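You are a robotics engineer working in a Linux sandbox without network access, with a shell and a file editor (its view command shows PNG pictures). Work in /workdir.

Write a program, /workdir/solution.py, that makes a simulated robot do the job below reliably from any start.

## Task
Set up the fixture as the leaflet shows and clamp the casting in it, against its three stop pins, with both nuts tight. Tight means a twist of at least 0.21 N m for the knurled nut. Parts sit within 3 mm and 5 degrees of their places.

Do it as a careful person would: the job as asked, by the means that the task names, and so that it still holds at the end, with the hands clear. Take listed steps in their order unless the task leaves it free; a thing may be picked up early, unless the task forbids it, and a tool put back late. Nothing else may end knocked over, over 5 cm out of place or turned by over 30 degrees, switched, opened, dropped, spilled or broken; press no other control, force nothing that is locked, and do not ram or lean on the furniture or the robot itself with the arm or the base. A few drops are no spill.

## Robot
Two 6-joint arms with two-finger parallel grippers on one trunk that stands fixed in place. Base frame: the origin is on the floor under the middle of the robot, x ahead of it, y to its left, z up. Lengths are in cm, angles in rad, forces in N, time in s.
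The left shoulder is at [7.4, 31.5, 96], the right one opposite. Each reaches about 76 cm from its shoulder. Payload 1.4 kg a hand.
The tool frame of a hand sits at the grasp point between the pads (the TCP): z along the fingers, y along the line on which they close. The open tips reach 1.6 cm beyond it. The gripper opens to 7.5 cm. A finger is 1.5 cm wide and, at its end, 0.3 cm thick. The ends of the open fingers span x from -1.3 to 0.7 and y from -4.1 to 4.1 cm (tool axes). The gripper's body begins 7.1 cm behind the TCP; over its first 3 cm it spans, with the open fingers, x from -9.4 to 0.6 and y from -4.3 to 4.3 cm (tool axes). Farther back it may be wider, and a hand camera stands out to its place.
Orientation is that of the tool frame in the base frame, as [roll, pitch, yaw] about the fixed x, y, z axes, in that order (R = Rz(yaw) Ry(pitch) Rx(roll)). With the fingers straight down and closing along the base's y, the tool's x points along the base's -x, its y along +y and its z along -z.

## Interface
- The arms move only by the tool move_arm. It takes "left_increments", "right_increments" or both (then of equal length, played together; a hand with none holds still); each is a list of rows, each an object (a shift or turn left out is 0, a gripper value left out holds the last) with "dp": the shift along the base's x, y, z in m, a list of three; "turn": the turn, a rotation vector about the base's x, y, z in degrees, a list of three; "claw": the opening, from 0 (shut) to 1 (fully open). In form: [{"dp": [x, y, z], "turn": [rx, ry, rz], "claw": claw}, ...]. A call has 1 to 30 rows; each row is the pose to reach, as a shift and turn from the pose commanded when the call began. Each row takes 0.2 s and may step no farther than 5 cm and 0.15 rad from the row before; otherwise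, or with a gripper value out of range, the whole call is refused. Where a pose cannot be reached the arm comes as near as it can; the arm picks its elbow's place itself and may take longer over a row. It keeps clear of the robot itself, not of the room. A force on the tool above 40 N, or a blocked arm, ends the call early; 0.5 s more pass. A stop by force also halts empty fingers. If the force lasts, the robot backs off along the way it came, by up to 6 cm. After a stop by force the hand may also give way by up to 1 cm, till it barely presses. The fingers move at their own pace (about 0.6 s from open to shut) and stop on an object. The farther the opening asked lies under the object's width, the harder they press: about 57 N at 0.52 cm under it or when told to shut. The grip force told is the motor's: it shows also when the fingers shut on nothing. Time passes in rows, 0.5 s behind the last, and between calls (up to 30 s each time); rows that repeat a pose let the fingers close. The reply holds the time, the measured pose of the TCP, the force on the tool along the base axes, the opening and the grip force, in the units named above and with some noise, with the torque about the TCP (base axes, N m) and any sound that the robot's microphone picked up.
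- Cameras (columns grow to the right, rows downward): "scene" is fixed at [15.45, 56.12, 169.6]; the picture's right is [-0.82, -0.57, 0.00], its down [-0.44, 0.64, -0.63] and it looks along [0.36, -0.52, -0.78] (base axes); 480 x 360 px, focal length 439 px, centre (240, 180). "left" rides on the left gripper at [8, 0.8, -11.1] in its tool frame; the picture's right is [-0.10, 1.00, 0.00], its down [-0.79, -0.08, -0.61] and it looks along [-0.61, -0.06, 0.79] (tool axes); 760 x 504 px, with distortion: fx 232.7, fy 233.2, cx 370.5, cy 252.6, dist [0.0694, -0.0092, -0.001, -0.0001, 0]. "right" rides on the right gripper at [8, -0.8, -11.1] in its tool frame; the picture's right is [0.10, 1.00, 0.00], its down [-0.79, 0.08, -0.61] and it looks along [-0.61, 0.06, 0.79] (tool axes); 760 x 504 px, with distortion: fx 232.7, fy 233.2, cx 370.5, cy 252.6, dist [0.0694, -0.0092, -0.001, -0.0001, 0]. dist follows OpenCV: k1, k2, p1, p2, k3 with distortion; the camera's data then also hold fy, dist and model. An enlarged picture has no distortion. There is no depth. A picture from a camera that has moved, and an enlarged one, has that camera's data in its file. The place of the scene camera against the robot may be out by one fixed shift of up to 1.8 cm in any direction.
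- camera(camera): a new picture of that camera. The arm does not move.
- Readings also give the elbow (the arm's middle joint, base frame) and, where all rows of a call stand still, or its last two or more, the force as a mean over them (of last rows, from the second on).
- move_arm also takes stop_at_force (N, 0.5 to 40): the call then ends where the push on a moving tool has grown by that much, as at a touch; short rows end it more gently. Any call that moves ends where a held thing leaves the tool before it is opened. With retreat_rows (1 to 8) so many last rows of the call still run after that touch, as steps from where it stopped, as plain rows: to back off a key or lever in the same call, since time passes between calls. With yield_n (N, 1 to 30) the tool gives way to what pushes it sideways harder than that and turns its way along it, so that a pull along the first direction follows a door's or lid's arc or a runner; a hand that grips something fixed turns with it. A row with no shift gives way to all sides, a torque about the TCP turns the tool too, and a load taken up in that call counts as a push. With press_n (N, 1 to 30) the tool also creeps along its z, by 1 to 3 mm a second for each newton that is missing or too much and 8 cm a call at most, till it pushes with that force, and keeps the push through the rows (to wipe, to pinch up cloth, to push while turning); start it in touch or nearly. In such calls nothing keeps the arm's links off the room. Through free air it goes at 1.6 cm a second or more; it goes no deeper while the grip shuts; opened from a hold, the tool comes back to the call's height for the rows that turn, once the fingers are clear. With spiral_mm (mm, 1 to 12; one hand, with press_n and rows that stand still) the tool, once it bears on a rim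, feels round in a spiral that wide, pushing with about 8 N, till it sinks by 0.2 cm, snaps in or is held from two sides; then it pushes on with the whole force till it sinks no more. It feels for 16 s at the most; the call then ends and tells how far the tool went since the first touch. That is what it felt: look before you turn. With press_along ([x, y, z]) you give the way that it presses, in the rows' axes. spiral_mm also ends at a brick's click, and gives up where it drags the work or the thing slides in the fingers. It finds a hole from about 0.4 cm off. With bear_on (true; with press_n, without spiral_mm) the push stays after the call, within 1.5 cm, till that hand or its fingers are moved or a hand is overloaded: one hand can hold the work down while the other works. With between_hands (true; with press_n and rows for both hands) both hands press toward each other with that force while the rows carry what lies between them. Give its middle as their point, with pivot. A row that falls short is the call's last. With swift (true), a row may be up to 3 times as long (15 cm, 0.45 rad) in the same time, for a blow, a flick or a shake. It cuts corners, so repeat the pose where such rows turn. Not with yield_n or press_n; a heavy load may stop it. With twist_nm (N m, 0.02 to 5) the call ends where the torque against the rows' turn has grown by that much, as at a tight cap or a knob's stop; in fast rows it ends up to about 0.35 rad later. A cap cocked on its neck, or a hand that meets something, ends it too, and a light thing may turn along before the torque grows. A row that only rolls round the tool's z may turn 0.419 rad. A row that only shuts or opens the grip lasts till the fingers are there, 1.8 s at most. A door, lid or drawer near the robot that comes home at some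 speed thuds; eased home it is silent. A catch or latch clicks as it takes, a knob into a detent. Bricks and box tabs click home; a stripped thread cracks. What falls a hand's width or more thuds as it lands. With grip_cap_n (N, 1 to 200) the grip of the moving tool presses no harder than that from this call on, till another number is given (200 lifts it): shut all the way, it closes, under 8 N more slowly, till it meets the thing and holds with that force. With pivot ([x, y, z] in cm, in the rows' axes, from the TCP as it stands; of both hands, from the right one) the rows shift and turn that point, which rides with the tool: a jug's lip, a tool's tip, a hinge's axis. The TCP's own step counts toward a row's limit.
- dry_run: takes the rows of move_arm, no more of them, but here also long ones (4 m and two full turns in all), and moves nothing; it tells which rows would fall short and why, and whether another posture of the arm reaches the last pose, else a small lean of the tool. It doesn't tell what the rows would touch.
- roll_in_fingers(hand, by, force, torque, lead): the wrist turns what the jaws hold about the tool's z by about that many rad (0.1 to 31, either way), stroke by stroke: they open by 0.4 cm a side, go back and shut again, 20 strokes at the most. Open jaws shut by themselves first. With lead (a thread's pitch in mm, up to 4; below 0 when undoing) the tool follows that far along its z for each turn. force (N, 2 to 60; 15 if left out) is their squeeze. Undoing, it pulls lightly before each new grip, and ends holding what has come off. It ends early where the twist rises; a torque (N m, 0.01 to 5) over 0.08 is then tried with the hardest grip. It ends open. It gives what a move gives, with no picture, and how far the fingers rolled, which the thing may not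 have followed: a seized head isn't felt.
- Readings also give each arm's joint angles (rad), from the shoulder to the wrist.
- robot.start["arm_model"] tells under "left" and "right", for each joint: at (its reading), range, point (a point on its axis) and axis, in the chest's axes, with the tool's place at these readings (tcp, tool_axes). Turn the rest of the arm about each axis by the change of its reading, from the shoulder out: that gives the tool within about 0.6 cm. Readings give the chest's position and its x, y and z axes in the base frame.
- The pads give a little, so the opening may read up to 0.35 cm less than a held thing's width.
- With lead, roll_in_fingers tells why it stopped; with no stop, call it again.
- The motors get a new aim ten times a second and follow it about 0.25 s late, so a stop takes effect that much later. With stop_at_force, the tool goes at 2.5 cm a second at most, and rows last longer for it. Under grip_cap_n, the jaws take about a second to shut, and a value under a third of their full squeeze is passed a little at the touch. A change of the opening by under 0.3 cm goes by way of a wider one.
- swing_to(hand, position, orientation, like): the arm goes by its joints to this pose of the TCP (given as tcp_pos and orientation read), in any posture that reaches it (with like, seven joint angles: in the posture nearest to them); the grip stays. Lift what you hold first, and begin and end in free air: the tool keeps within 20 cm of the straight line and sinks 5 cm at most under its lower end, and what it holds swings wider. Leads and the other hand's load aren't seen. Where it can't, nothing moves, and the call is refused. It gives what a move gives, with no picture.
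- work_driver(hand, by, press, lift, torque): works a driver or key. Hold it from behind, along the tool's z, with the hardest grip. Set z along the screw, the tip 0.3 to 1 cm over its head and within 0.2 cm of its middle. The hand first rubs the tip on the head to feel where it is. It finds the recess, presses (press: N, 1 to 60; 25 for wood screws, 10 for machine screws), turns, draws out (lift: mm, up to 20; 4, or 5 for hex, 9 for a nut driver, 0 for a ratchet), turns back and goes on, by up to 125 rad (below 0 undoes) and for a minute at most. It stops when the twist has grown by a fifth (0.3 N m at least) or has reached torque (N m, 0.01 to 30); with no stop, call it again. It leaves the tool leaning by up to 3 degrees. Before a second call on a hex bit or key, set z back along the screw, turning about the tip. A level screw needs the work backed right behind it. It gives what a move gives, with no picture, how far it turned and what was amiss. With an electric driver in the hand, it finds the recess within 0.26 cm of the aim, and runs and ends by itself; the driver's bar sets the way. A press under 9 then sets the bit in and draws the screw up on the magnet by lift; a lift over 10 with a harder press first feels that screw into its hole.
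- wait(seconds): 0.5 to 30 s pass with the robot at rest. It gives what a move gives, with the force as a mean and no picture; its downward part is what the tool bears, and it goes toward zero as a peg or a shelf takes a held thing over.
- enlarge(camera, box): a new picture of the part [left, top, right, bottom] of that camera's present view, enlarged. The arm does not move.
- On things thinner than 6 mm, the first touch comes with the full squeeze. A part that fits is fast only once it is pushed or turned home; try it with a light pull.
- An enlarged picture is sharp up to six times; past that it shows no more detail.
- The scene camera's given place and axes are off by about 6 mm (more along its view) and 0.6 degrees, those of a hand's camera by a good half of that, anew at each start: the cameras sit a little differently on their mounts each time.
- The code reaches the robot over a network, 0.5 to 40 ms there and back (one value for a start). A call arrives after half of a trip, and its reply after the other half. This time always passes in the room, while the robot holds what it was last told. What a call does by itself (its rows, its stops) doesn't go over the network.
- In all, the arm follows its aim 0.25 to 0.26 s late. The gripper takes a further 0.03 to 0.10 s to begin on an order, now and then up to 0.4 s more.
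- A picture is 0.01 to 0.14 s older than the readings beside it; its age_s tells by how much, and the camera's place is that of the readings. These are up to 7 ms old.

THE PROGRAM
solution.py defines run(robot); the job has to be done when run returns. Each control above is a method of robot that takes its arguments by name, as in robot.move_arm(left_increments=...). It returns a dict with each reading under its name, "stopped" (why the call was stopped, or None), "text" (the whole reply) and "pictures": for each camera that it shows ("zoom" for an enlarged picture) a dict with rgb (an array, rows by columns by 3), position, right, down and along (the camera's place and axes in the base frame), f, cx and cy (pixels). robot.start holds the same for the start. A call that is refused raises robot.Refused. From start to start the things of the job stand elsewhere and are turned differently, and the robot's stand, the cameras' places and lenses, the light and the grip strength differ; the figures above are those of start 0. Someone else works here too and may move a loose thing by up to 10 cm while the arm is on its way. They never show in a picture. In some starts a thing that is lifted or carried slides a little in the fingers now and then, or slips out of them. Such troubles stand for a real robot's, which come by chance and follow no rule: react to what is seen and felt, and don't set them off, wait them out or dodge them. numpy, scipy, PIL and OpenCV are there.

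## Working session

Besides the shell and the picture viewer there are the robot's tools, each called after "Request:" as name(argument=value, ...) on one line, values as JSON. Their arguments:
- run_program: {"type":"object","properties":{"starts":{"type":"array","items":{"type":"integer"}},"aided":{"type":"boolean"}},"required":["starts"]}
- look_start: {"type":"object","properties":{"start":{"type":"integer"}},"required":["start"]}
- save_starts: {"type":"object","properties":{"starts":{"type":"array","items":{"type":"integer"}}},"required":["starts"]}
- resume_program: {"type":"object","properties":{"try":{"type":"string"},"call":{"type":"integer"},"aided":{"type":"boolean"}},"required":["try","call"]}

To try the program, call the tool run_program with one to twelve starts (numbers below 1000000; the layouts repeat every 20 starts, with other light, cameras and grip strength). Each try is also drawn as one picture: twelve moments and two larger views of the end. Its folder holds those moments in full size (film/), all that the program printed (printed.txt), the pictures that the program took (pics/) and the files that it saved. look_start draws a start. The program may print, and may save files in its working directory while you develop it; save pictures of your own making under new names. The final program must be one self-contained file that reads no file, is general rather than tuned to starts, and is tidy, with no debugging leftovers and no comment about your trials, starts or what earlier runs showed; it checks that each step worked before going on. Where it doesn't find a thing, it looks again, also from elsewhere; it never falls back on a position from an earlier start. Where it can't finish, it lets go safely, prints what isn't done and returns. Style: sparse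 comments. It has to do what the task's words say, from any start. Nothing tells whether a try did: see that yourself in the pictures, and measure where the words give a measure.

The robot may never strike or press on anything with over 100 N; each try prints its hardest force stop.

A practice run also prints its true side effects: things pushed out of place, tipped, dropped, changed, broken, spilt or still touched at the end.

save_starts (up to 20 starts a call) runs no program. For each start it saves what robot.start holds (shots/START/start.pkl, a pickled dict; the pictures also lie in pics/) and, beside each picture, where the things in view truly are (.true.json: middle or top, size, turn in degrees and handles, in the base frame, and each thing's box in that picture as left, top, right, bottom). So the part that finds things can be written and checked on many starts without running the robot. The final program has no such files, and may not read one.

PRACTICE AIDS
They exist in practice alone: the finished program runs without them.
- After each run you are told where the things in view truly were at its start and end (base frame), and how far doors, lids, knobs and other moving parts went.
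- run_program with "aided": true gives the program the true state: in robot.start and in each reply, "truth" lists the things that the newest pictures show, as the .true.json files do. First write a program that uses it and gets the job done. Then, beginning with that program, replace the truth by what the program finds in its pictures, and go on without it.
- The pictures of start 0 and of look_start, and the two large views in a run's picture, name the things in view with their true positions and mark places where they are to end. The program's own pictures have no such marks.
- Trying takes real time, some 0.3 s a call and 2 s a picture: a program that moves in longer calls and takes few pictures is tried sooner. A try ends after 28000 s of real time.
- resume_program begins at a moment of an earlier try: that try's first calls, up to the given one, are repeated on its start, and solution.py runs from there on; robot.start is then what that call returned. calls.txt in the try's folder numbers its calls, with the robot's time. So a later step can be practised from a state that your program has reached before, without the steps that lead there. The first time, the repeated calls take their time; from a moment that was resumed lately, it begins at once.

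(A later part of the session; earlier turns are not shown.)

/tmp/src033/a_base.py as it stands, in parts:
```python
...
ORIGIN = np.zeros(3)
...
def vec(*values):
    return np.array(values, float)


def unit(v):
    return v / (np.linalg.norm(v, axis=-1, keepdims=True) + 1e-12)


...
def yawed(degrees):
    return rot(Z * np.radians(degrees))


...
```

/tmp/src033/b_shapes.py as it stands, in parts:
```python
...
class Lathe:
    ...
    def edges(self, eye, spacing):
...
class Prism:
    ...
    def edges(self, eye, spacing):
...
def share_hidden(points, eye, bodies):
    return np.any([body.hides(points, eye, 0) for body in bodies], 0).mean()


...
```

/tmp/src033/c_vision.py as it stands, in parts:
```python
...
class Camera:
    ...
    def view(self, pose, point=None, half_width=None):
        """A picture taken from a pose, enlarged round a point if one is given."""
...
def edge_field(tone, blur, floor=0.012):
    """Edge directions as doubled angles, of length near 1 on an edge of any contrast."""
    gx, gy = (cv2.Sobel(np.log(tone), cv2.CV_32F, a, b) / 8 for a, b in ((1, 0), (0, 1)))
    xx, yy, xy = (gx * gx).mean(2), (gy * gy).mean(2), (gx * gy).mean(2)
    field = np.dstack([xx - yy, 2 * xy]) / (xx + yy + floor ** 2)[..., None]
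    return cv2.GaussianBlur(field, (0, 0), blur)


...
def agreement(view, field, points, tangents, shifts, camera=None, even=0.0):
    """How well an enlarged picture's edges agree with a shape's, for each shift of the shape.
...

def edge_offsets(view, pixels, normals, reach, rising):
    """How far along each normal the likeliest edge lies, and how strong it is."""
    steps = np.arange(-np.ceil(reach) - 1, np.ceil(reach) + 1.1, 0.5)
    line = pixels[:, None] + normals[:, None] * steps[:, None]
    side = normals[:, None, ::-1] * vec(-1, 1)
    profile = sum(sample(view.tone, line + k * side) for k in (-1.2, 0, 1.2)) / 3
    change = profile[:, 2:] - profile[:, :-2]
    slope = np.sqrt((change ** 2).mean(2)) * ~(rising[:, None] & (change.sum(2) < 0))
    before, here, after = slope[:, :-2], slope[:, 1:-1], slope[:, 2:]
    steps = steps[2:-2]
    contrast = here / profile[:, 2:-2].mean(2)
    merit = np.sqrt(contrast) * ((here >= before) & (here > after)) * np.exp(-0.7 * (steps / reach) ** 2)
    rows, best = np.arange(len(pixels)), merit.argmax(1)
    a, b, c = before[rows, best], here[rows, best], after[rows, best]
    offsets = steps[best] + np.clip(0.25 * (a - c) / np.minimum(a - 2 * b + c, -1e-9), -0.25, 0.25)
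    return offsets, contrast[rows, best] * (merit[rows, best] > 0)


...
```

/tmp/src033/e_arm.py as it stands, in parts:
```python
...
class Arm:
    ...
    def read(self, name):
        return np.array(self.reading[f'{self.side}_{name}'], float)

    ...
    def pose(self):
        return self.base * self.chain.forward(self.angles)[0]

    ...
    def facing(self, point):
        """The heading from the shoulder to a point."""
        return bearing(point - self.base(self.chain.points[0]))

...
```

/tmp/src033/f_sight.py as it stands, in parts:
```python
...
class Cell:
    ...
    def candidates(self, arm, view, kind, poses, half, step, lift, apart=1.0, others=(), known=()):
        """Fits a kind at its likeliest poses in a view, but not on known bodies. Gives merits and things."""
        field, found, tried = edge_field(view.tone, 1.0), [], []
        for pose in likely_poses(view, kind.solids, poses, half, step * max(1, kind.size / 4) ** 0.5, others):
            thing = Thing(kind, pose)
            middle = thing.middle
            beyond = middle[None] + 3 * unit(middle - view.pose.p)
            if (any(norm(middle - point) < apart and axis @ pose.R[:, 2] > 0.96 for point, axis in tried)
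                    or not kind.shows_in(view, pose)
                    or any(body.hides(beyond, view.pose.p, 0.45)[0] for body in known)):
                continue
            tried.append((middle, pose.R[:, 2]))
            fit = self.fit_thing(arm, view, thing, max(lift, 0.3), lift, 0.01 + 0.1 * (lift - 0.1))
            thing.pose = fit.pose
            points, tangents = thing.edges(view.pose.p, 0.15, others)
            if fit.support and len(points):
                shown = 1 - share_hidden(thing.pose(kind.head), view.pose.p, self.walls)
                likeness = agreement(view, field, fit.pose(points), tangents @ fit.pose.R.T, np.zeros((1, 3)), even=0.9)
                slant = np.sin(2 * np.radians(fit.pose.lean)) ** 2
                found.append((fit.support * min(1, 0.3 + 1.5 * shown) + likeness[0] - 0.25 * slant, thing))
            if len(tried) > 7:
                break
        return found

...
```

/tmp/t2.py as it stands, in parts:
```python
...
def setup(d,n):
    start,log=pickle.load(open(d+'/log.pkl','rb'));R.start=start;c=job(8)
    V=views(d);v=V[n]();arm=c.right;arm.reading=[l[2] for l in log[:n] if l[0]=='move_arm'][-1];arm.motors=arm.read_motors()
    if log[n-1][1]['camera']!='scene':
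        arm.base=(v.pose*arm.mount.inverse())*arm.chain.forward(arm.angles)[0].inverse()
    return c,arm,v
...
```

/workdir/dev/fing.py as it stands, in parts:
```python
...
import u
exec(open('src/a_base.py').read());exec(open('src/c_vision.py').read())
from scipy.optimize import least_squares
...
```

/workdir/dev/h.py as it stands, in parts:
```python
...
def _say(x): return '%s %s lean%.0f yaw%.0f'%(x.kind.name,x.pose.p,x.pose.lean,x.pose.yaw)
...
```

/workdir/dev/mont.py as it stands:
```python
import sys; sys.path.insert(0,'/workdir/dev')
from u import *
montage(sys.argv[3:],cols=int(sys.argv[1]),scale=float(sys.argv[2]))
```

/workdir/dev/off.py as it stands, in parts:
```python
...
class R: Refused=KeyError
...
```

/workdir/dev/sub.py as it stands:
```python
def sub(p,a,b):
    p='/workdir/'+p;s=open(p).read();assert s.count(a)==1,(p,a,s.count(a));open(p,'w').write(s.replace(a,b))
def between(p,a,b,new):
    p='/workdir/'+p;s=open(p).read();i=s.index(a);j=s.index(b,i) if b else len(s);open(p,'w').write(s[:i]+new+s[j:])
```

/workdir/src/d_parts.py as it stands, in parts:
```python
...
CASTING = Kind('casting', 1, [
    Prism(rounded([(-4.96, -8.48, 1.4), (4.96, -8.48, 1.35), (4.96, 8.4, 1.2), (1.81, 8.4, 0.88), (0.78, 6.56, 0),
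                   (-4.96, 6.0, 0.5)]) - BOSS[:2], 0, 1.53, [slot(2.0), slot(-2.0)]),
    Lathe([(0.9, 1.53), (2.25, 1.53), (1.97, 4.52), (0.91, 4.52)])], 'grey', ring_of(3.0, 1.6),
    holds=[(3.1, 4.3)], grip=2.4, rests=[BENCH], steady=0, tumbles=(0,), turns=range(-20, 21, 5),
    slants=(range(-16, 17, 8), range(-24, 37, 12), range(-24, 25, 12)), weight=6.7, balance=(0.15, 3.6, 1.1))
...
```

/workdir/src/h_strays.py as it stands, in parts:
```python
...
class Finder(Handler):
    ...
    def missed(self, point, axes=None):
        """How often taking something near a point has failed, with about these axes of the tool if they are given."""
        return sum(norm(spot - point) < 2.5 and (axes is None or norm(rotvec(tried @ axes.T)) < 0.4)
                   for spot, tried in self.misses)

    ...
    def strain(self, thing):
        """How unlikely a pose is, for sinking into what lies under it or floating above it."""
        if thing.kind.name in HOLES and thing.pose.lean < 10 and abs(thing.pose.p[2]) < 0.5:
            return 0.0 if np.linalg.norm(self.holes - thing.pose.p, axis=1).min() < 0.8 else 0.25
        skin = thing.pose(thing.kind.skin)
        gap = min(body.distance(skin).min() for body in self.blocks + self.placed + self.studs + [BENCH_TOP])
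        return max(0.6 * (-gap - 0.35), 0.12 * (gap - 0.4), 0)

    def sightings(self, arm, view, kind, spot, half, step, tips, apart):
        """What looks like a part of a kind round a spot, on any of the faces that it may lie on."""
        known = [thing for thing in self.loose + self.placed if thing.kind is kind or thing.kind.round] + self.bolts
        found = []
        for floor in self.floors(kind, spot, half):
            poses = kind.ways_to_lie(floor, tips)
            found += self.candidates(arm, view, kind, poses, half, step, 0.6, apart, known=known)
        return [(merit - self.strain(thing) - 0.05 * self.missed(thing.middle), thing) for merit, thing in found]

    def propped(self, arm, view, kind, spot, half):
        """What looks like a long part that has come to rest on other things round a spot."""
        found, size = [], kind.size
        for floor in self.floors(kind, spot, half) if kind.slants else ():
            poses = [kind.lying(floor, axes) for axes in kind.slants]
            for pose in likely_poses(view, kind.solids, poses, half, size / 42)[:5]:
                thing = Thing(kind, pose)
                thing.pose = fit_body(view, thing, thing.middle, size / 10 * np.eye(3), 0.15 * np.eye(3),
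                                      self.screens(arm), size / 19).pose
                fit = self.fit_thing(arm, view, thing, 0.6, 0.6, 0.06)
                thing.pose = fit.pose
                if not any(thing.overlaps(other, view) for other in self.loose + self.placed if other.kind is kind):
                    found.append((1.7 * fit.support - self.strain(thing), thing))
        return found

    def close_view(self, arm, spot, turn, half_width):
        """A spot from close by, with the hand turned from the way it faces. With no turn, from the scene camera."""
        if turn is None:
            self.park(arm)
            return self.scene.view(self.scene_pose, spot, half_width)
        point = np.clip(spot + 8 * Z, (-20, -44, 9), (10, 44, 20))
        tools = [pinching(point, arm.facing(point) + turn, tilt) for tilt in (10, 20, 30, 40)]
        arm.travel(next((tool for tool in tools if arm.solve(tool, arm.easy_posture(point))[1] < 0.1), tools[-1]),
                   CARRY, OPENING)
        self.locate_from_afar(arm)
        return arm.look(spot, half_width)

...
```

View /tmp/m.png

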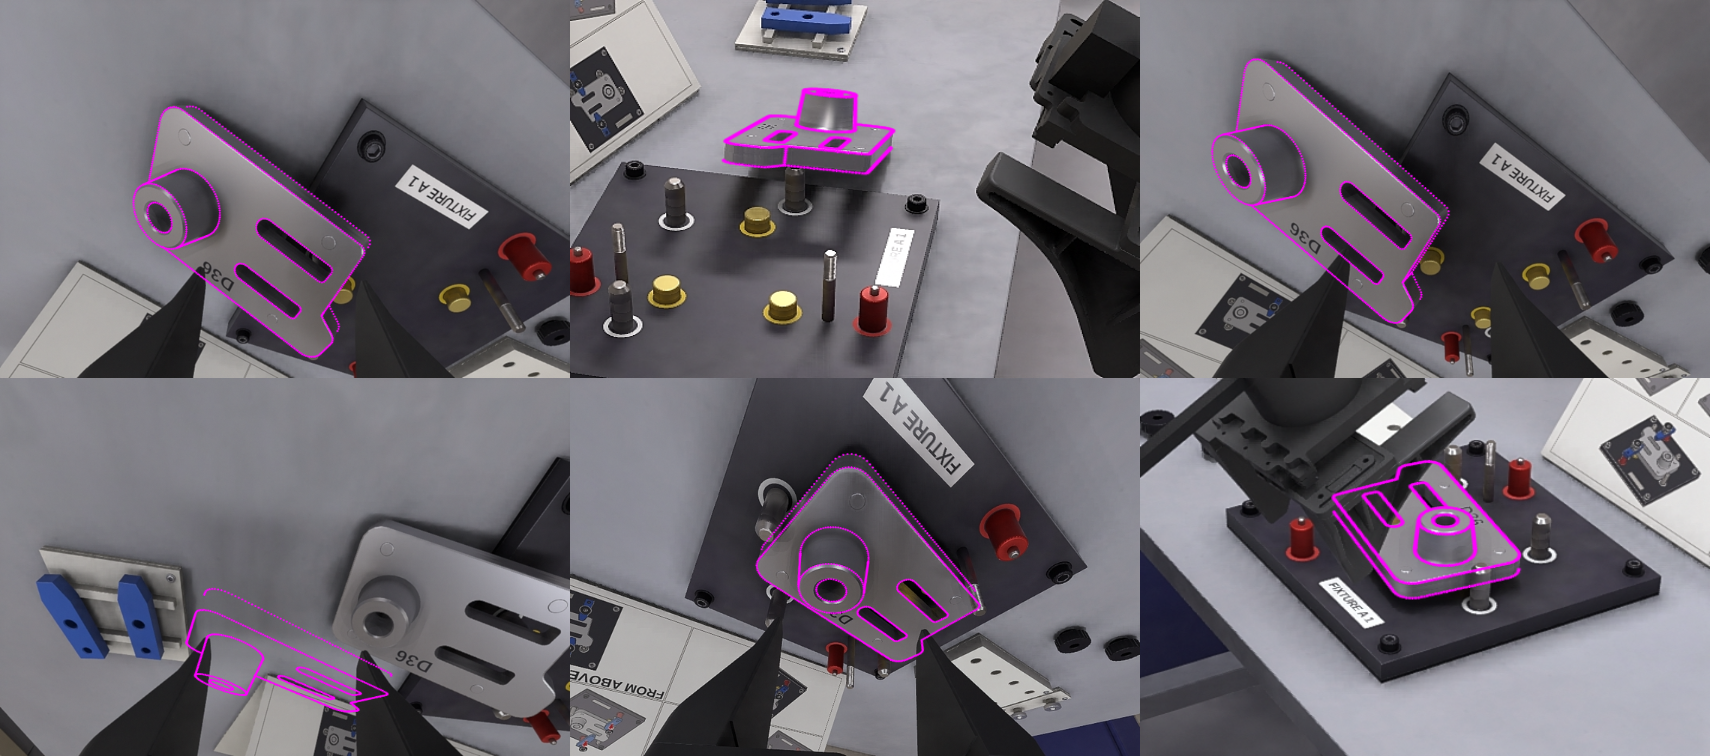

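```bash
cd /workdir; d=runs/034_start10; python3 dev/mont.py 2 0.9 $d/o_327.jpg $d/o_332.jpg $d/o_335.jpg runs/034_start11/o_301.jpg && echo ok
```

```text
ok
```

View /tmp/m.png

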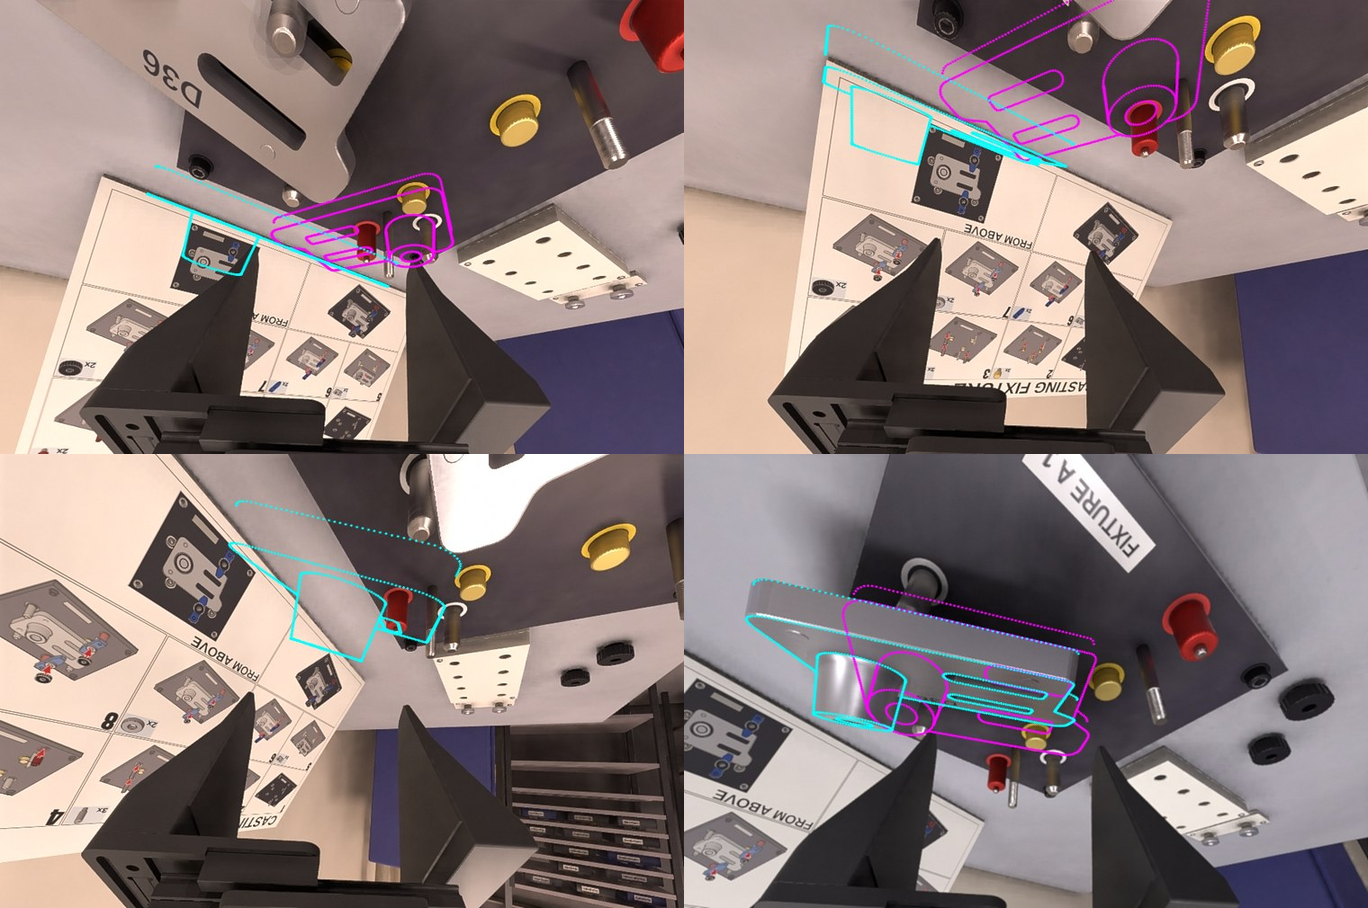

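```bash
cd /workdir; cat > /tmp/e.py <<'E'
exec(open('/workdir/dev/sub.py').read())
h='src/h_strays.py';f='src/f_sight.py';c='src/c_vision.py'
sub(c,"def edge_offsets(",'''def likeness(view, field, body, others=()):
    """How well a picture shows a body's edges of all directions."""
    points, tangents = body.edges(view.pose.p, 0.15, others)
    if not len(points):
        return 0.0
    return agreement(view, field, body.pose(points), tangents @ body.pose.R.T, ORIGIN[None], even=0.9)[0]


def edge_offsets(''')
between(f,"            points, tangents = thing.edges(view.pose.p, 0.15, others)","            if len(tried) > 7","""            if fit.support:
                shown = 1 - share_hidden(thing.pose(kind.head), view.pose.p, self.walls)
                slant = np.sin(2 * np.radians(fit.pose.lean)) ** 2
                merit = fit.support * min(1, 0.3 + 1.5 * shown) + likeness(view, field, thing, others)
                found.append((merit - 0.25 * slant, thing))
""")
sub(h,"found, size = [], kind.size\n","field, found, size = edge_field(view.tone, 1.0), [], kind.size\n")
sub(h,"found.append((1.7 * fit.support - self.strain(thing), thing))","found.append((fit.support + likeness(view, field, thing), thing))")
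sub(h,"        return [(merit - self.strain(thing) - 0.05 * self.missed(thing.middle), thing) for merit, thing in found]\n","        return self.weighed(found)\n")
sub(h,"""thing), thing))
        return found
""","""thing), thing))
        return self.weighed(found)
""")
sub(h,"    def sightings(self","""    def weighed(self, found):
        return [(merit - self.strain(thing) - 0.05 * self.missed(thing.middle), thing) for merit, thing in found]

    def sightings(self""")
sub(h,"""        point = np.clip(spot + 8 * Z, (-20, -44, 9), (10, 44, 20))
""","""        back = max(half_width - 13, 0) * yawed(arm.facing(spot) + turn) @ vec(-1, 0, 0.4)
        point = np.clip(spot + 8 * Z + back, (-20, -44, 9), (10, 44, 20))
""")
E
python3 /tmp/e.py;  awk 'length>120{print FILENAME":"FNR": "$0}' src/*.py; cat > /tmp/t3.py <<'E'
__name__='x';exec(open('/tmp/t2.py').read())
for d,n,spot in [('033_start8',338,vec(-5.5,-14.25,0)),('033_start7',329,vec(-3.25,-3.75,0)),('034_start11',301,vec(-3.25,-3,0)),('034_start11',278,vec(-7,-10.75,0)),('034_start10',327,vec(2.5,-4,0))]:
    c,arm,v=setup('/workdir/runs/'+d,n);t0=time.time();r=sorted(c.propped(arm,v,CASTING,spot,.55*CASTING.size),key=lambda e:-e[0])
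    print(n,time.time()-t0,*['\n  %.2f %s'%(m,_say(t)) for m,t in r[:2]])
E
python3 /tmp/t3.py
```

```text
338 12.131498575210571 
  1.57 casting [ -2.12 -18.86  -0.51] lean26 yaw0 
  1.57 casting [ -2.12 -18.86  -0.51] lean26 yaw0
329 11.40689492225647 
  1.54 casting [-2.36 -4.86  1.41] lean0 yaw-8 
  1.53 casting [-2.36 -4.86  1.41] lean0 yaw-8
301 11.975590229034424 
  1.37 casting [  1.69 -10.57   2.48] lean30 yaw25 
  0.92 casting [ 1.07 -9.73  2.77] lean30 yaw21
278 11.432859182357788 
  1.56 casting [ -3.60 -19.68  -0.57] lean25 yaw-5 
  1.56 casting [ -3.60 -19.68  -0.57] lean25 yaw-5
327 10.008912801742554 
  1.46 casting [ 8.80 -8.36  3.39] lean32 yaw18 
  1.21 casting [ 9.86 -7.82  2.75] lean32 yaw4
```

```bash
cd /workdir; cat > /tmp/e.py <<'E'
exec(open('/workdir/dev/sub.py').read())
h='src/h_strays.py'
sub(h,"""                    found.append((fit.support + likeness(view, field, thing), thing))
""","""                    facing = unit(view.pose.p - thing.middle) @ thing.pose.R[:, 2]
                    found.append(((fit.support + likeness(view, field, thing)) * min(1, 0.5 + 2.5 * facing), thing))
""")
E
python3 /tmp/e.py;  awk 'length>120{print FILENAME":"FNR": "$0}' src/*.py; python3 /tmp/t3.py; dev/mk.sh dev/h.py; python3 dev/replay.py runs/034_start11 2>&1 | tail -3; tail -3 /tmp/rp/dbg.txt | cut -c1-200; rm -rf /tmp/src035; cp -r src /tmp/src035
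```

```text
338 12.68035340309143 
  1.57 casting [ -2.12 -18.86  -0.51] lean26 yaw0 
  1.57 casting [ -2.12 -18.86  -0.51] lean26 yaw0
329 11.423682689666748 
  1.54 casting [-2.36 -4.86  1.41] lean0 yaw-8 
  1.53 casting [-2.36 -4.86  1.41] lean0 yaw-8
301 11.239507913589478 
  1.37 casting [  1.69 -10.57   2.48] lean30 yaw25 
  0.92 casting [ 1.07 -9.73  2.77] lean30 yaw21
278 11.245384931564331 
  1.56 casting [ -3.60 -19.68  -0.57] lean25 yaw-5 
  1.56 casting [ -3.60 -19.68  -0.57] lean25 yaw-5
327 9.833536386489868 
  0.67 casting [ 8.80 -8.36  3.39] lean32 yaw18 
  0.56 casting [ 9.86 -7.82  2.75] lean32 yaw4
replay ends at 264 enlarge
262   grip 0 4.01 50.9 [ 0.07 -0.01 -0.00 -0.06 -0.17  0.10]
263   go [ 0.17  0.00  0.09 -0.02 -0.65  0.11] F [ 0.30 -0.20 -8.00]
264   travel r [-0.03 16.83 -1.13  0.02 -1.27 -0.25] elb 1.28 fr [ 0.13  0.26 -0.21  0.08  0.19  0.09] [ 0.20  0.58  0.48  0.41  0.50  0.30]
```

Request:
run_program(starts=[100,105,109,113])

```text
start 100: the program ran to its end; ended at 1491 s after 724 calls; force stops 0; side effects: none; picture: runs/035_start100/film.png
truly, at the start (base frame, cm): rest pad middle [53.3, 31.7, 76.0], turned -90.0 degrees; stop pin middle [58.7, 31.7, 77.3], turned -90.0 degrees; stop pin middle [58.8, 18.3, 77.3], turned -90.0 degrees; stop pin middle [53.3, 18.3, 77.3], turned -90.0 degrees; heel post middle [53.3, 27.2, 77.1], turned -90.0 degrees; heel post middle [58.7, 22.8, 77.1], turned -90.0 degrees; master casting middle [46.4, -25.6, 76.3], turned -85.0 degrees; strap clamp middle [56.1, -38.3, 76.2], turned -96.0 degrees; thick washer middle [53.4, 39.5, 76.1], turned -90.0 degrees; strap clamp middle [55.5, -43.6, 76.2], turned -93.0 degrees; thick washer middle [58.6, 39.5, 76.1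], turned -90.0 degrees; knurled nut middle [44.8, 31.2, 74.9], turned -106.0 degrees; knurled nut middle [40.6, 16.6, 74.9], turned -86.0 degrees
truly, at the end (base frame, cm): rest pad middle [52.0, -6.0, 76.0], turned -130.0 degrees; rest pad middle [55.9, 3.5, 76.0], turned -79.0 degrees; rest pad middle [48.1, 3.5, 76.0], turned -103.0 degrees; stop pin middle [50.0, -9.3, 77.3], turned -127.0 degrees; stop pin middle [57.9, 7.2, 77.3], turned -79.0 degrees; stop pin middle [57.8, -5.5, 77.3], turned -124.0 degrees; heel post middle [61.8, 3.5, 77.1], turned -95.0 degrees; heel post middle [42.2, 3.5, 77.1], turned -101.0 degrees; master casting middle [52.1, -0.1, 79.7], turned -90.0 degrees; strap clamp middle [58.9, 3.5, 79.6], turned -90.0 degrees; thick washer middle [58.9, 3.5, 80.5], turned -129.0 degrees; strap clamp middle [45.1, 3.6, 79.6], turned 90.0 degrees; thick washer middle [45.1, 3.6, 80.5], turned -179.0 degrees; knurled nut middle [45.1, 3.5, 81.7], turned -178.0 degrees; knurled nut middle [58.9, 3.5, 81.7], turned -147.0 degrees
The casting is clamped against its stop pins, and both nuts are tight.

start 105: the program ran to its end; ended at 1532 s after 723 calls; force stops 0; side effects: none; picture: runs/035_start105/film.png
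truly, at the start (base frame, cm): rest pad middle [53.3, 31.7, 76.0], turned -90.0 degrees; rest pad middle [53.3, 22.7, 76.0], turned -90.0 degrees; rest pad middle [58.7, 27.2, 76.0], turned -90.0 degrees; stop pin middle [58.7, 31.7, 77.3], turned -90.0 degrees; stop pin middle [58.8, 18.3, 77.3], turned -90.0 degrees; stop pin middle [53.3, 18.3, 77.3], turned -90.0 degrees; heel post middle [53.3, 27.2, 77.1], turned -90.0 degrees; heel post middle [58.7, 22.8, 77.1], turned -90.0 degrees; master casting middle [53.0, -24.9, 76.3], turned -93.0 degrees; strap clamp middle [55.6, -38.3, 76.2], turned -86.0 degrees; thick washer middle [53.4, 39.5, 76.1], turned -90.0 degrees; strap clamp middle [56.7, -42.9, 76.2], turned -88.0 degrees; thick washer middle [60.5, 39.1, 75.1], turned -92.0 degrees; knurled nut middle [44.7, 25.3, 74.9], turned -64.0 degrees; knurled nut middle [46.5, 18.8, 74.9], turned -99.0 degrees
truly, at the end (base frame, cm): rest pad middle [52.0, -6.0, 76.0], turned -131.0 degrees; rest pad middle [55.9, 3.5, 76.0], turned -79.0 degrees; rest pad middle [48.1, 3.5, 76.0], turned -104.0 degrees; stop pin middle [50.0, -9.4, 77.3], turned -146.0 degrees; stop pin middle [57.9, 7.2, 77.3], turned -79.0 degrees; stop pin middle [57.8, -5.5, 77.3], turned -125.0 degrees; heel post middle [61.8, 3.5, 77.1], turned -97.0 degrees; heel post middle [42.2, 3.5, 77.1], turned -87.0 degrees; master casting middle [52.1, -0.2, 79.7], turned -90.0 degrees; strap clamp middle [59.0, 3.5, 79.6], turned -90.0 degrees; thick washer middle [58.9, 3.5, 80.5], turned -128.0 degrees; strap clamp middle [45.1, 3.5, 79.6], turned 90.0 degrees; thick washer middle [45.1, 3.6, 80.5], turned 178.0 degrees; knurled nut middle [58.9, 3.5, 81.7], turned -140.0 degrees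; knurled nut middle [45.1, 3.5, 81.7], turned -164.0 degrees
The casting is clamped against its stop pins, and both nuts are tight.

start 109: the program ran to its end; ended at 1519 s after 707 calls; force stops 0; side effects: none; picture: runs/035_start109/film.png
truly, at the start (base frame, cm): rest pad middle [53.3, 31.7, 76.0], turned -90.0 degrees; rest pad middle [53.3, 22.7, 76.0], turned -90.0 degrees; rest pad middle [58.7, 27.2, 76.0], turned -90.0 degrees; stop pin middle [58.7, 31.7, 77.3], turned -90.0 degrees; stop pin middle [58.8, 18.3, 77.3], turned -90.0 degrees; stop pin middle [53.3, 18.3, 77.3], turned -90.0 degrees; heel post middle [53.3, 27.2, 77.1], turned -90.0 degrees; heel post middle [58.7, 22.8, 77.1], turned -90.0 degrees; master casting middle [56.7, -23.3, 76.3], turned -95.0 degrees; strap clamp middle [56.8, -39.7, 76.2], turned -90.0 degrees; thick washer middle [50.6, 39.9, 74.9], turned -89.0 degrees; strap clamp middle [56.0, -43.5, 76.2], turned -90.0 degrees; thick washer middle [56.5, 39.8, 75.1], turned -94.0 degrees; knurled nut middle [43.2, 31.5, 74.9], turned -101.0 degrees; knurled nut middle [44.9, 19.9, 74.9], turned -95.0 degrees
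truly, at the end (base frame, cm): rest pad middle [52.0, -6.0, 76.0], turned -129.0 degrees; rest pad middle [55.9, 3.5, 76.0], turned -79.0 degrees; rest pad middle [48.1, 3.5, 76.0], turned -101.0 degrees; stop pin middle [50.0, -9.3, 77.3], turned -137.0 degrees; stop pin middle [57.9, 7.2, 77.3], turned -124.0 degrees; stop pin middle [57.8, -5.5, 77.3], turned -124.0 degrees; heel post middle [61.8, 3.5, 77.1], turned -96.0 degrees; heel post middle [42.2, 3.5, 77.1], turned -101.0 degrees; master casting middle [52.2, -0.1, 79.7], turned -90.0 degrees; strap clamp middle [59.0, 3.5, 79.6], turned -90.0 degrees; thick washer middle [58.9, 3.4, 80.5], turned -108.0 degrees; strap clamp middle [45.0, 3.6, 79.6], turned 90.0 degrees; thick washer middle [45.1, 3.6, 80.5], turned 176.0 degrees; knurled nut middle [45.1, 3.5, 81.7], turned 177.0 degrees; knurled nut middle [58.9, 3.5, 81.7], turned -155.0 degrees
The casting is clamped against its stop pins, and both nuts are tight.

start 113: the program ran to its end; ended at 1460 s after 689 calls; force stops 0; side effects: none; picture: runs/035_start113/film.png
truly, at the start (base frame, cm): rest pad middle [53.3, 31.7, 76.0], turned -90.0 degrees; rest pad middle [53.3, 22.7, 76.0], turned -90.0 degrees; rest pad middle [58.7, 27.2, 76.0], turned -90.0 degrees; stop pin middle [58.7, 31.7, 77.3], turned -90.0 degrees; stop pin middle [58.8, 18.3, 77.3], turned -90.0 degrees; stop pin middle [53.3, 18.3, 77.3], turned -90.0 degrees; heel post middle [53.3, 27.2, 77.1], turned -90.0 degrees; heel post middle [58.7, 22.8, 77.1], turned -90.0 degrees; master casting middle [47.3, -23.7, 76.3], turned -100.0 degrees; strap clamp middle [56.9, -38.6, 76.2], turned -96.0 degrees; thick washer middle [53.4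, 39.5, 76.1], turned -90.0 degrees; strap clamp middle [55.4, -43.6, 76.2], turned -87.0 degrees; thick washer middle [58.6, 39.5, 76.1], turned -90.0 degrees; knurled nut middle [43.2, 28.0, 74.9], turned -75.0 degrees; knurled nut middle [39.0, 17.5, 74.9], turned -98.0 degrees
truly, at the end (base frame, cm): rest pad middle [52.0, -6.0, 76.0], turned -129.0 degrees; rest pad middle [55.9, 3.5, 76.0], turned -79.0 degrees; rest pad middle [48.1, 3.5, 76.0], turned -104.0 degrees; stop pin middle [50.0, -9.4, 77.3], turned -146.0 degrees; stop pin middle [57.9, 7.2, 77.3], turned -81.0 degrees; stop pin middle [57.8, -5.5, 77.3], turned -96.0 degrees; heel post middle [61.8, 3.5, 77.1], turned -98.0 degrees; heel post middle [42.2, 3.5, 77.1], turned -80.0 degrees; master casting middle [52.1, -0.2, 79.7], turned -90.0 degrees; strap clamp middle [58.9, 3.5, 79.6], turned -90.0 degrees; thick washer middle [58.9, 3.4, 80.5], turned -128.0 degrees; strap clamp middle [45.1, 3.6, 79.6], turned 90.0 degrees; thick washer middle [45.1, 3.6, 80.5], turned -180.0 degrees; knurled nut middle [45.1, 3.5, 81.7], turned -154.0 degrees; knurled nut middle [58.9, 3.5, 81.7], turned -155.0 degrees
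The casting is clamped against its stop pins, and both nuts are tight.
```

```bash
cd /workdir; ls; ls runs | tail -20; for d in runs/035_*; do echo == $d; cat $d/printed.txt | tail -8; grep -E "WITHDRAW|HUNT|EXAMINE|STOPPED|INSPECT|turn" $d/dbg.txt | cut -c1-220 | tail -30; done
```

```text
dev
pics
runs
shots
solution.py
src
start0
027_start8
027_start9
028_start12
028_start4
029_start1
029_start9
030_start2
030_start3
031_start1
031_start3
032_start4
032_start6
033_start7
033_start8
034_start10
034_start11
035_start100
035_start105
035_start109
035_start113
== runs/035_start100
The casting is clamped against its stop pins, and both nuts are tight.
610   turn 0.35 1.6 True 4.77 [-3.40  2.30 -1.60] 1162.6
612 INSPECT knurled nut 0.77* 0.35 0.40 [-0.02 -0.01 -0.01  0.34 -0.24 -0.00]
666 INSPECT knurled nut 0.64 0.68 0.75* [-0.06  0.08 -0.01  0.01 -0.05 -0.00]
668   turn 0.3 139.73 False 5.49 [ 3.20 -0.90  0.40] 1257.1
670   turn 0.3 139.67 False 5.44 [-4.70  3.30  0.00] 1268.5
672   turn 0.3 139.8 False 5.39 [-4.40  4.20 -0.10] 1280.6
674   turn 0.3 139.69 False 5.35 [-4.60  3.50  0.00] 1292.2
676   turn 0.3 139.78 False 5.3 [-2.90  2.50  1.10] 1303.8
678 INSPECT knurled nut 0.82* 0.79 0.74 [-0.02 -0.01 -0.06  0.64  0.54 -0.00]
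680   turn 0.3 139.67 False 5.19 [-3.10  2.50  0.50] 1318.6
682   turn 0.3 139.88 False 5.14 [-5.60  3.80 -1.70] 1330.2
684   turn 0.3 139.69 False 5.1 [-2.90  2.50  2.60] 1342.2
686   turn 0.3 139.47 False 5.05 [-1.30  0.80  2.90] 1353.1
688   turn 0.3 139.87 False 5.0 [-5.60  3.30  0.80] 1364.2
690 INSPECT knurled nut 0.63 0.72* 0.60 [ 0.06 -0.06 -0.09  0.23  0.05 -0.00]
692   turn 0.3 139.8 False 4.86 [-5.30  4.10  0.00] 1379.5
694   turn 0.3 139.65 False 4.81 [-4.90  4.30  0.90] 1391.4
696   turn 0.3 139.78 False 4.77 [-5.00  4.30  0.90] 1403.2
698 INSPECT knurled nut 0.73* 0.69 0.71 [-0.01 -0.01  0.07 -0.13 -0.18  0.00]
700   turn 0.3 139.94 False 4.79 [-4.20  3.50  2.00] 1418.4
702   turn 0.3 139.89 False 4.77 [-4.90  2.70  0.80] 1430.1
704 INSPECT knurled nut 0.81* 0.78 0.81 [-0.04 -0.00 -0.01 -0.33 -0.16  0.00]
707   turn 0.55 44.82 False 4.77 [-4.50  3.90 -0.70] 1445.9
710   turn 0.55 43.67 False 4.77 [ 0.30 -0.80  0.00] 1459.1
713 STOPPED stopped in row 15 (left hand): the torque grew by the amount asked; the commanded pose is now the measured one
713   turn 0.55 20.72 True 4.77 [ 0.80 -0.90  0.60] 1468.9
716 STOPPED stopped in row 4 (left hand): the torque grew by the amount asked; the commanded pose is now the measured one
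716   turn 0.35 3.18 True 4.77 [-0.80 -0.80 -0.10] 1474.5
718 INSPECT knurled nut 0.79* 0.77 0.77 [-0.01 -0.00 -0.06 -0.26 -0.23 -0.00]
720 WITHDRAW None 1481.8 2275.6
== runs/035_start105
The casting is clamped against its stop pins, and both nuts are tight.
649   turn 0.3 139.56 False 5.14 [-1.20  1.40  0.30] 1269.8
651   turn 0.3 140.04 False 5.1 [-4.00  2.60  0.70] 1280.8
653 INSPECT knurled nut 0.73 0.72 0.74* [-0.11 -0.00  0.01  0.64  0.63  0.00]
655   turn 0.3 139.69 False 5.06 [ 4.10 -3.10  1.30] 1295.7
657   turn 0.3 139.9 False 5.01 [-4.20  3.60  0.40] 1307.1
659   turn 0.3 139.73 False 4.96 [-4.00  2.50  0.90] 1318.4
661   turn 0.3 139.81 False 4.91 [-2.10  2.40  0.70] 1330.0
663   turn 0.3 139.95 False 4.87 [-5.10  2.60  1.10] 1341.4
665 INSPECT knurled nut 0.75 0.74 0.80* [-0.11  0.00 -0.01  0.42  0.70 -0.00]
667   turn 0.3 139.77 False 4.81 [-6.30  4.10  0.80] 1356.4
669   turn 0.3 139.96 False 4.77 [ 2.80 -2.80  2.90] 1368.0
671 INSPECT knurled nut 0.68 0.65 0.70* [-0.11 -0.02 -0.02  0.48  0.63  0.00]
675   turn 0.55 44.8 False 4.77 [ 0.60 -1.20 -0.60] 1384.1
678   turn 0.55 44.88 False 4.77 [ 4.30 -3.40  0.70] 1394.1
681   turn 0.55 44.68 False 4.77 [-4.00  2.20  0.90] 1404.2
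684   turn 0.55 44.65 False 4.77 [-2.10  1.30 -0.30] 1414.2
687   turn 0.55 44.62 False 4.77 [ 3.90 -3.00 -0.20] 1424.2
690   turn 0.55 44.74 False 4.77 [-1.70  0.50  0.30] 1435.2
693   turn 0.55 44.61 False 4.77 [-1.80  0.50 -1.50] 1445.2
696   turn 0.55 44.78 False 4.77 [-2.80  0.70 -1.70] 1455.3
700   turn 0.55 44.57 False 4.77 [-4.90  3.50 -0.10] 1466.3
703   turn 0.55 44.77 False 4.77 [-3.10  1.80 -1.30] 1476.3
706   turn 0.55 44.21 False 4.77 [-5.20  3.50  0.40] 1486.8
709   turn 0.55 42.21 False 4.77 [-4.40  2.50 -0.30] 1500.8
712 STOPPED stopped in row 16 (left hand): the torque grew by the amount asked; the commanded pose is now the measured one
712   turn 0.55 20.57 True 4.77 [-0.10 -0.20  0.20] 1510.7
715 STOPPED stopped in row 3 (left hand): the torque grew by the amount asked; the commanded pose is now the measured one
715   turn 0.35 0.24 True 4.77 [-0.50  0.30  0.70] 1515.1
717 INSPECT knurled nut 0.72* 0.70 0.60 [-0.08 -0.00 -0.19 -0.32 -0.62  0.00]
719 WITHDRAW None 1522.4 2161.05
== runs/035_start109
The casting is clamped against its stop pins, and both nuts are tight.
615   turn 0.35 1.51 True 4.77 [-3.60  2.60  0.30] 1214.1
617 INSPECT knurled nut 0.84* 0.57 0.41 [-0.05 -0.02 -0.00  0.28 -0.02 -0.00]
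648 INSPECT knurled nut 0.70 0.76* 0.66 [ 0.04 -0.05 -0.14  0.33  0.11 -0.00]
650   turn 0.3 139.86 False 5.37 [-5.90  4.00  0.00] 1281.3
652   turn 0.3 139.68 False 5.32 [-5.20  5.70  0.70] 1292.5
654   turn 0.3 139.44 False 5.27 [-4.60  3.80  0.20] 1303.7
656   turn 0.3 139.88 False 5.22 [-8.40  4.60 -0.10] 1315.9
658   turn 0.3 139.38 False 5.17 [-1.00  1.10  1.50] 1327.1
660 INSPECT knurled nut 0.72* 0.71 0.65 [ 0.03 -0.05  0.01  0.51  0.29 -0.00]
662   turn 0.3 139.43 False 5.13 [-2.20  1.40  1.50] 1342.2
664   turn 0.3 139.66 False 5.08 [ 1.80 -0.60  1.10] 1353.4
666   turn 0.3 139.69 False 5.03 [-4.90  2.90  0.90] 1364.6
668   turn 0.3 139.88 False 4.98 [-2.80  2.50  0.50] 1375.8
670   turn 0.3 139.91 False 4.94 [-5.30  4.10  0.30] 1387.0
672 INSPECT knurled nut 0.68 0.69 0.70* [-0.04 -0.02  0.05 -0.14 -0.45 -0.00]
674   turn 0.3 139.59 False 4.93 [-2.90  1.80  0.70] 1402.3
676   turn 0.3 139.57 False 4.89 [-3.20  2.60  1.10] 1413.8
678   turn 0.3 139.72 False 4.84 [-5.30  3.90  0.10] 1424.7
680   turn 0.3 139.43 False 4.79 [-4.40  3.80  0.50] 1435.9
682   turn 0.3 139.64 False 4.77 [-0.60  0.10  2.50] 1447.2
684 INSPECT knurled nut 0.79* 0.77 0.74 [-0.09  0.05  0.04 -0.28 -0.09  0.00]
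687   turn 0.55 44.78 False 4.8 [-0.80  1.50  1.20] 1462.4
690   turn 0.55 44.0 False 4.78 [-2.50  1.80  0.40] 1473.1
693   turn 0.55 41.82 False 4.77 [-1.40 -1.70  0.60] 1488.4
696 STOPPED stopped in row 12 (left hand): the torque grew by the amount asked; the commanded pose is now the measured one
696   turn 0.55 12.43 True 4.77 [ 0.20 -0.60 -0.40] 1497.5
699 STOPPED stopped in row 3 (left hand): the torque grew by the amount asked; the commanded pose is now the measured one
699   turn 0.35 0.94 True 4.77 [ 0.60 -0.10  0.70] 1501.7
701 INSPECT knurled nut 0.78* 0.77 0.77 [-0.05 -0.03 -0.04 -0.25 -0.12 -0.00]
703 WITHDRAW None 1509.5 2187.86
== runs/035_start113
The casting is clamped against its stop pins, and both nuts are tight.
590 STOPPED stopped in row 3 (left hand): the torque grew by the amount asked; the commanded pose is now the measured one
590   turn 0.35 1.0 True 4.77 [-3.10  2.40 -1.10] 1149.3
592 INSPECT knurled nut 0.86* 0.39 0.30 [-0.06 -0.02 -0.02  0.49 -0.01  0.00]
632 INSPECT knurled nut 0.65 0.58 0.69* [ 0.02  0.01 -0.08  1.11  0.29  0.00]
634   turn 0.3 139.82 False 5.42 [-2.90  3.50  0.20] 1226.2
636   turn 0.3 139.58 False 5.37 [-2.70  2.70  1.00] 1238.0
638   turn 0.3 139.72 False 5.32 [-6.90  4.90 -0.50] 1249.4
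640   turn 0.3 139.32 False 5.27 [-4.60  2.10 -0.10] 1261.5
642   turn 0.3 139.74 False 5.23 [-1.00  2.00  2.30] 1273.6
644 INSPECT knurled nut 0.65 0.71* 0.62 [ 0.07 -0.08 -0.11  0.81  0.15 -0.00]
646   turn 0.3 139.7 False 5.07 [-4.60  3.70  1.00] 1288.4
648   turn 0.3 139.24 False 5.02 [-3.40  2.10  0.60] 1300.4
650   turn 0.3 139.77 False 4.97 [-7.20  5.00 -0.70] 1312.4
652   turn 0.3 139.96 False 4.92 [-7.20  5.20  0.80] 1324.2
654   turn 0.3 139.7 False 4.88 [-6.40  4.50  0.00] 1336.4
656 INSPECT knurled nut 0.72 0.73 0.74* [-0.03  0.03  0.12 -0.17 -0.52 -0.00]
658   turn 0.3 139.91 False 4.95 [-4.90  3.00  0.40] 1351.9
660   turn 0.3 139.76 False 4.9 [-1.70  1.20  2.00] 1363.5
662   turn 0.3 139.63 False 4.85 [-4.20  3.20  1.00] 1374.6
664   turn 0.3 139.83 False 4.8 [-6.70  5.40  1.00] 1386.1
666   turn 0.3 139.72 False 4.77 [-4.60  2.40  0.80] 1397.9
668 INSPECT knurled nut 0.75 0.74 0.75* [-0.02  0.03 -0.02 -0.24 -0.33 -0.00]
671   turn 0.55 44.55 False 4.77 [-0.10  0.90  0.30] 1414.1
675   turn 0.55 43.73 False 4.77 [ 1.00 -0.50 -0.60] 1425.0
678 STOPPED stopped in row 28 (left hand): the torque grew by the amount asked; the commanded pose is now the measured one
678   turn 0.55 40.65 True 4.77 [-0.10  0.10 -0.30] 1438.8
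681 STOPPED stopped in row 3 (left hand): the torque grew by the amount asked; the commanded pose is now the measured one
681   turn 0.35 0.7 True 4.77 [ 0.00 -0.90  0.60] 1443.8
683 INSPECT knurled nut 0.78* 0.77 0.74 [-0.06  0.05 -0.01  0.02 -0.09  0.00]
685 WITHDRAW None 1450.9 2111.11
```

```bash
cd /workdir; cat dev/mk.sh; wc -l src/*; diff -r src /tmp/src035 && echo same
```

```text
#!/bin/bash
# mk.sh [extra files]: builds solution.py
cd /workdir; for f in src/*.py "$@"; do cat $f; echo; echo; done > solution.py
   101 src/a_base.py
   182 src/b_shapes.py
   234 src/c_vision.py
   232 src/d_parts.py
   347 src/e_arm.py
   251 src/f_sight.py
   213 src/g_hands.py
   396 src/h_strays.py
   221 src/i_job.py
  2177 total
same
```

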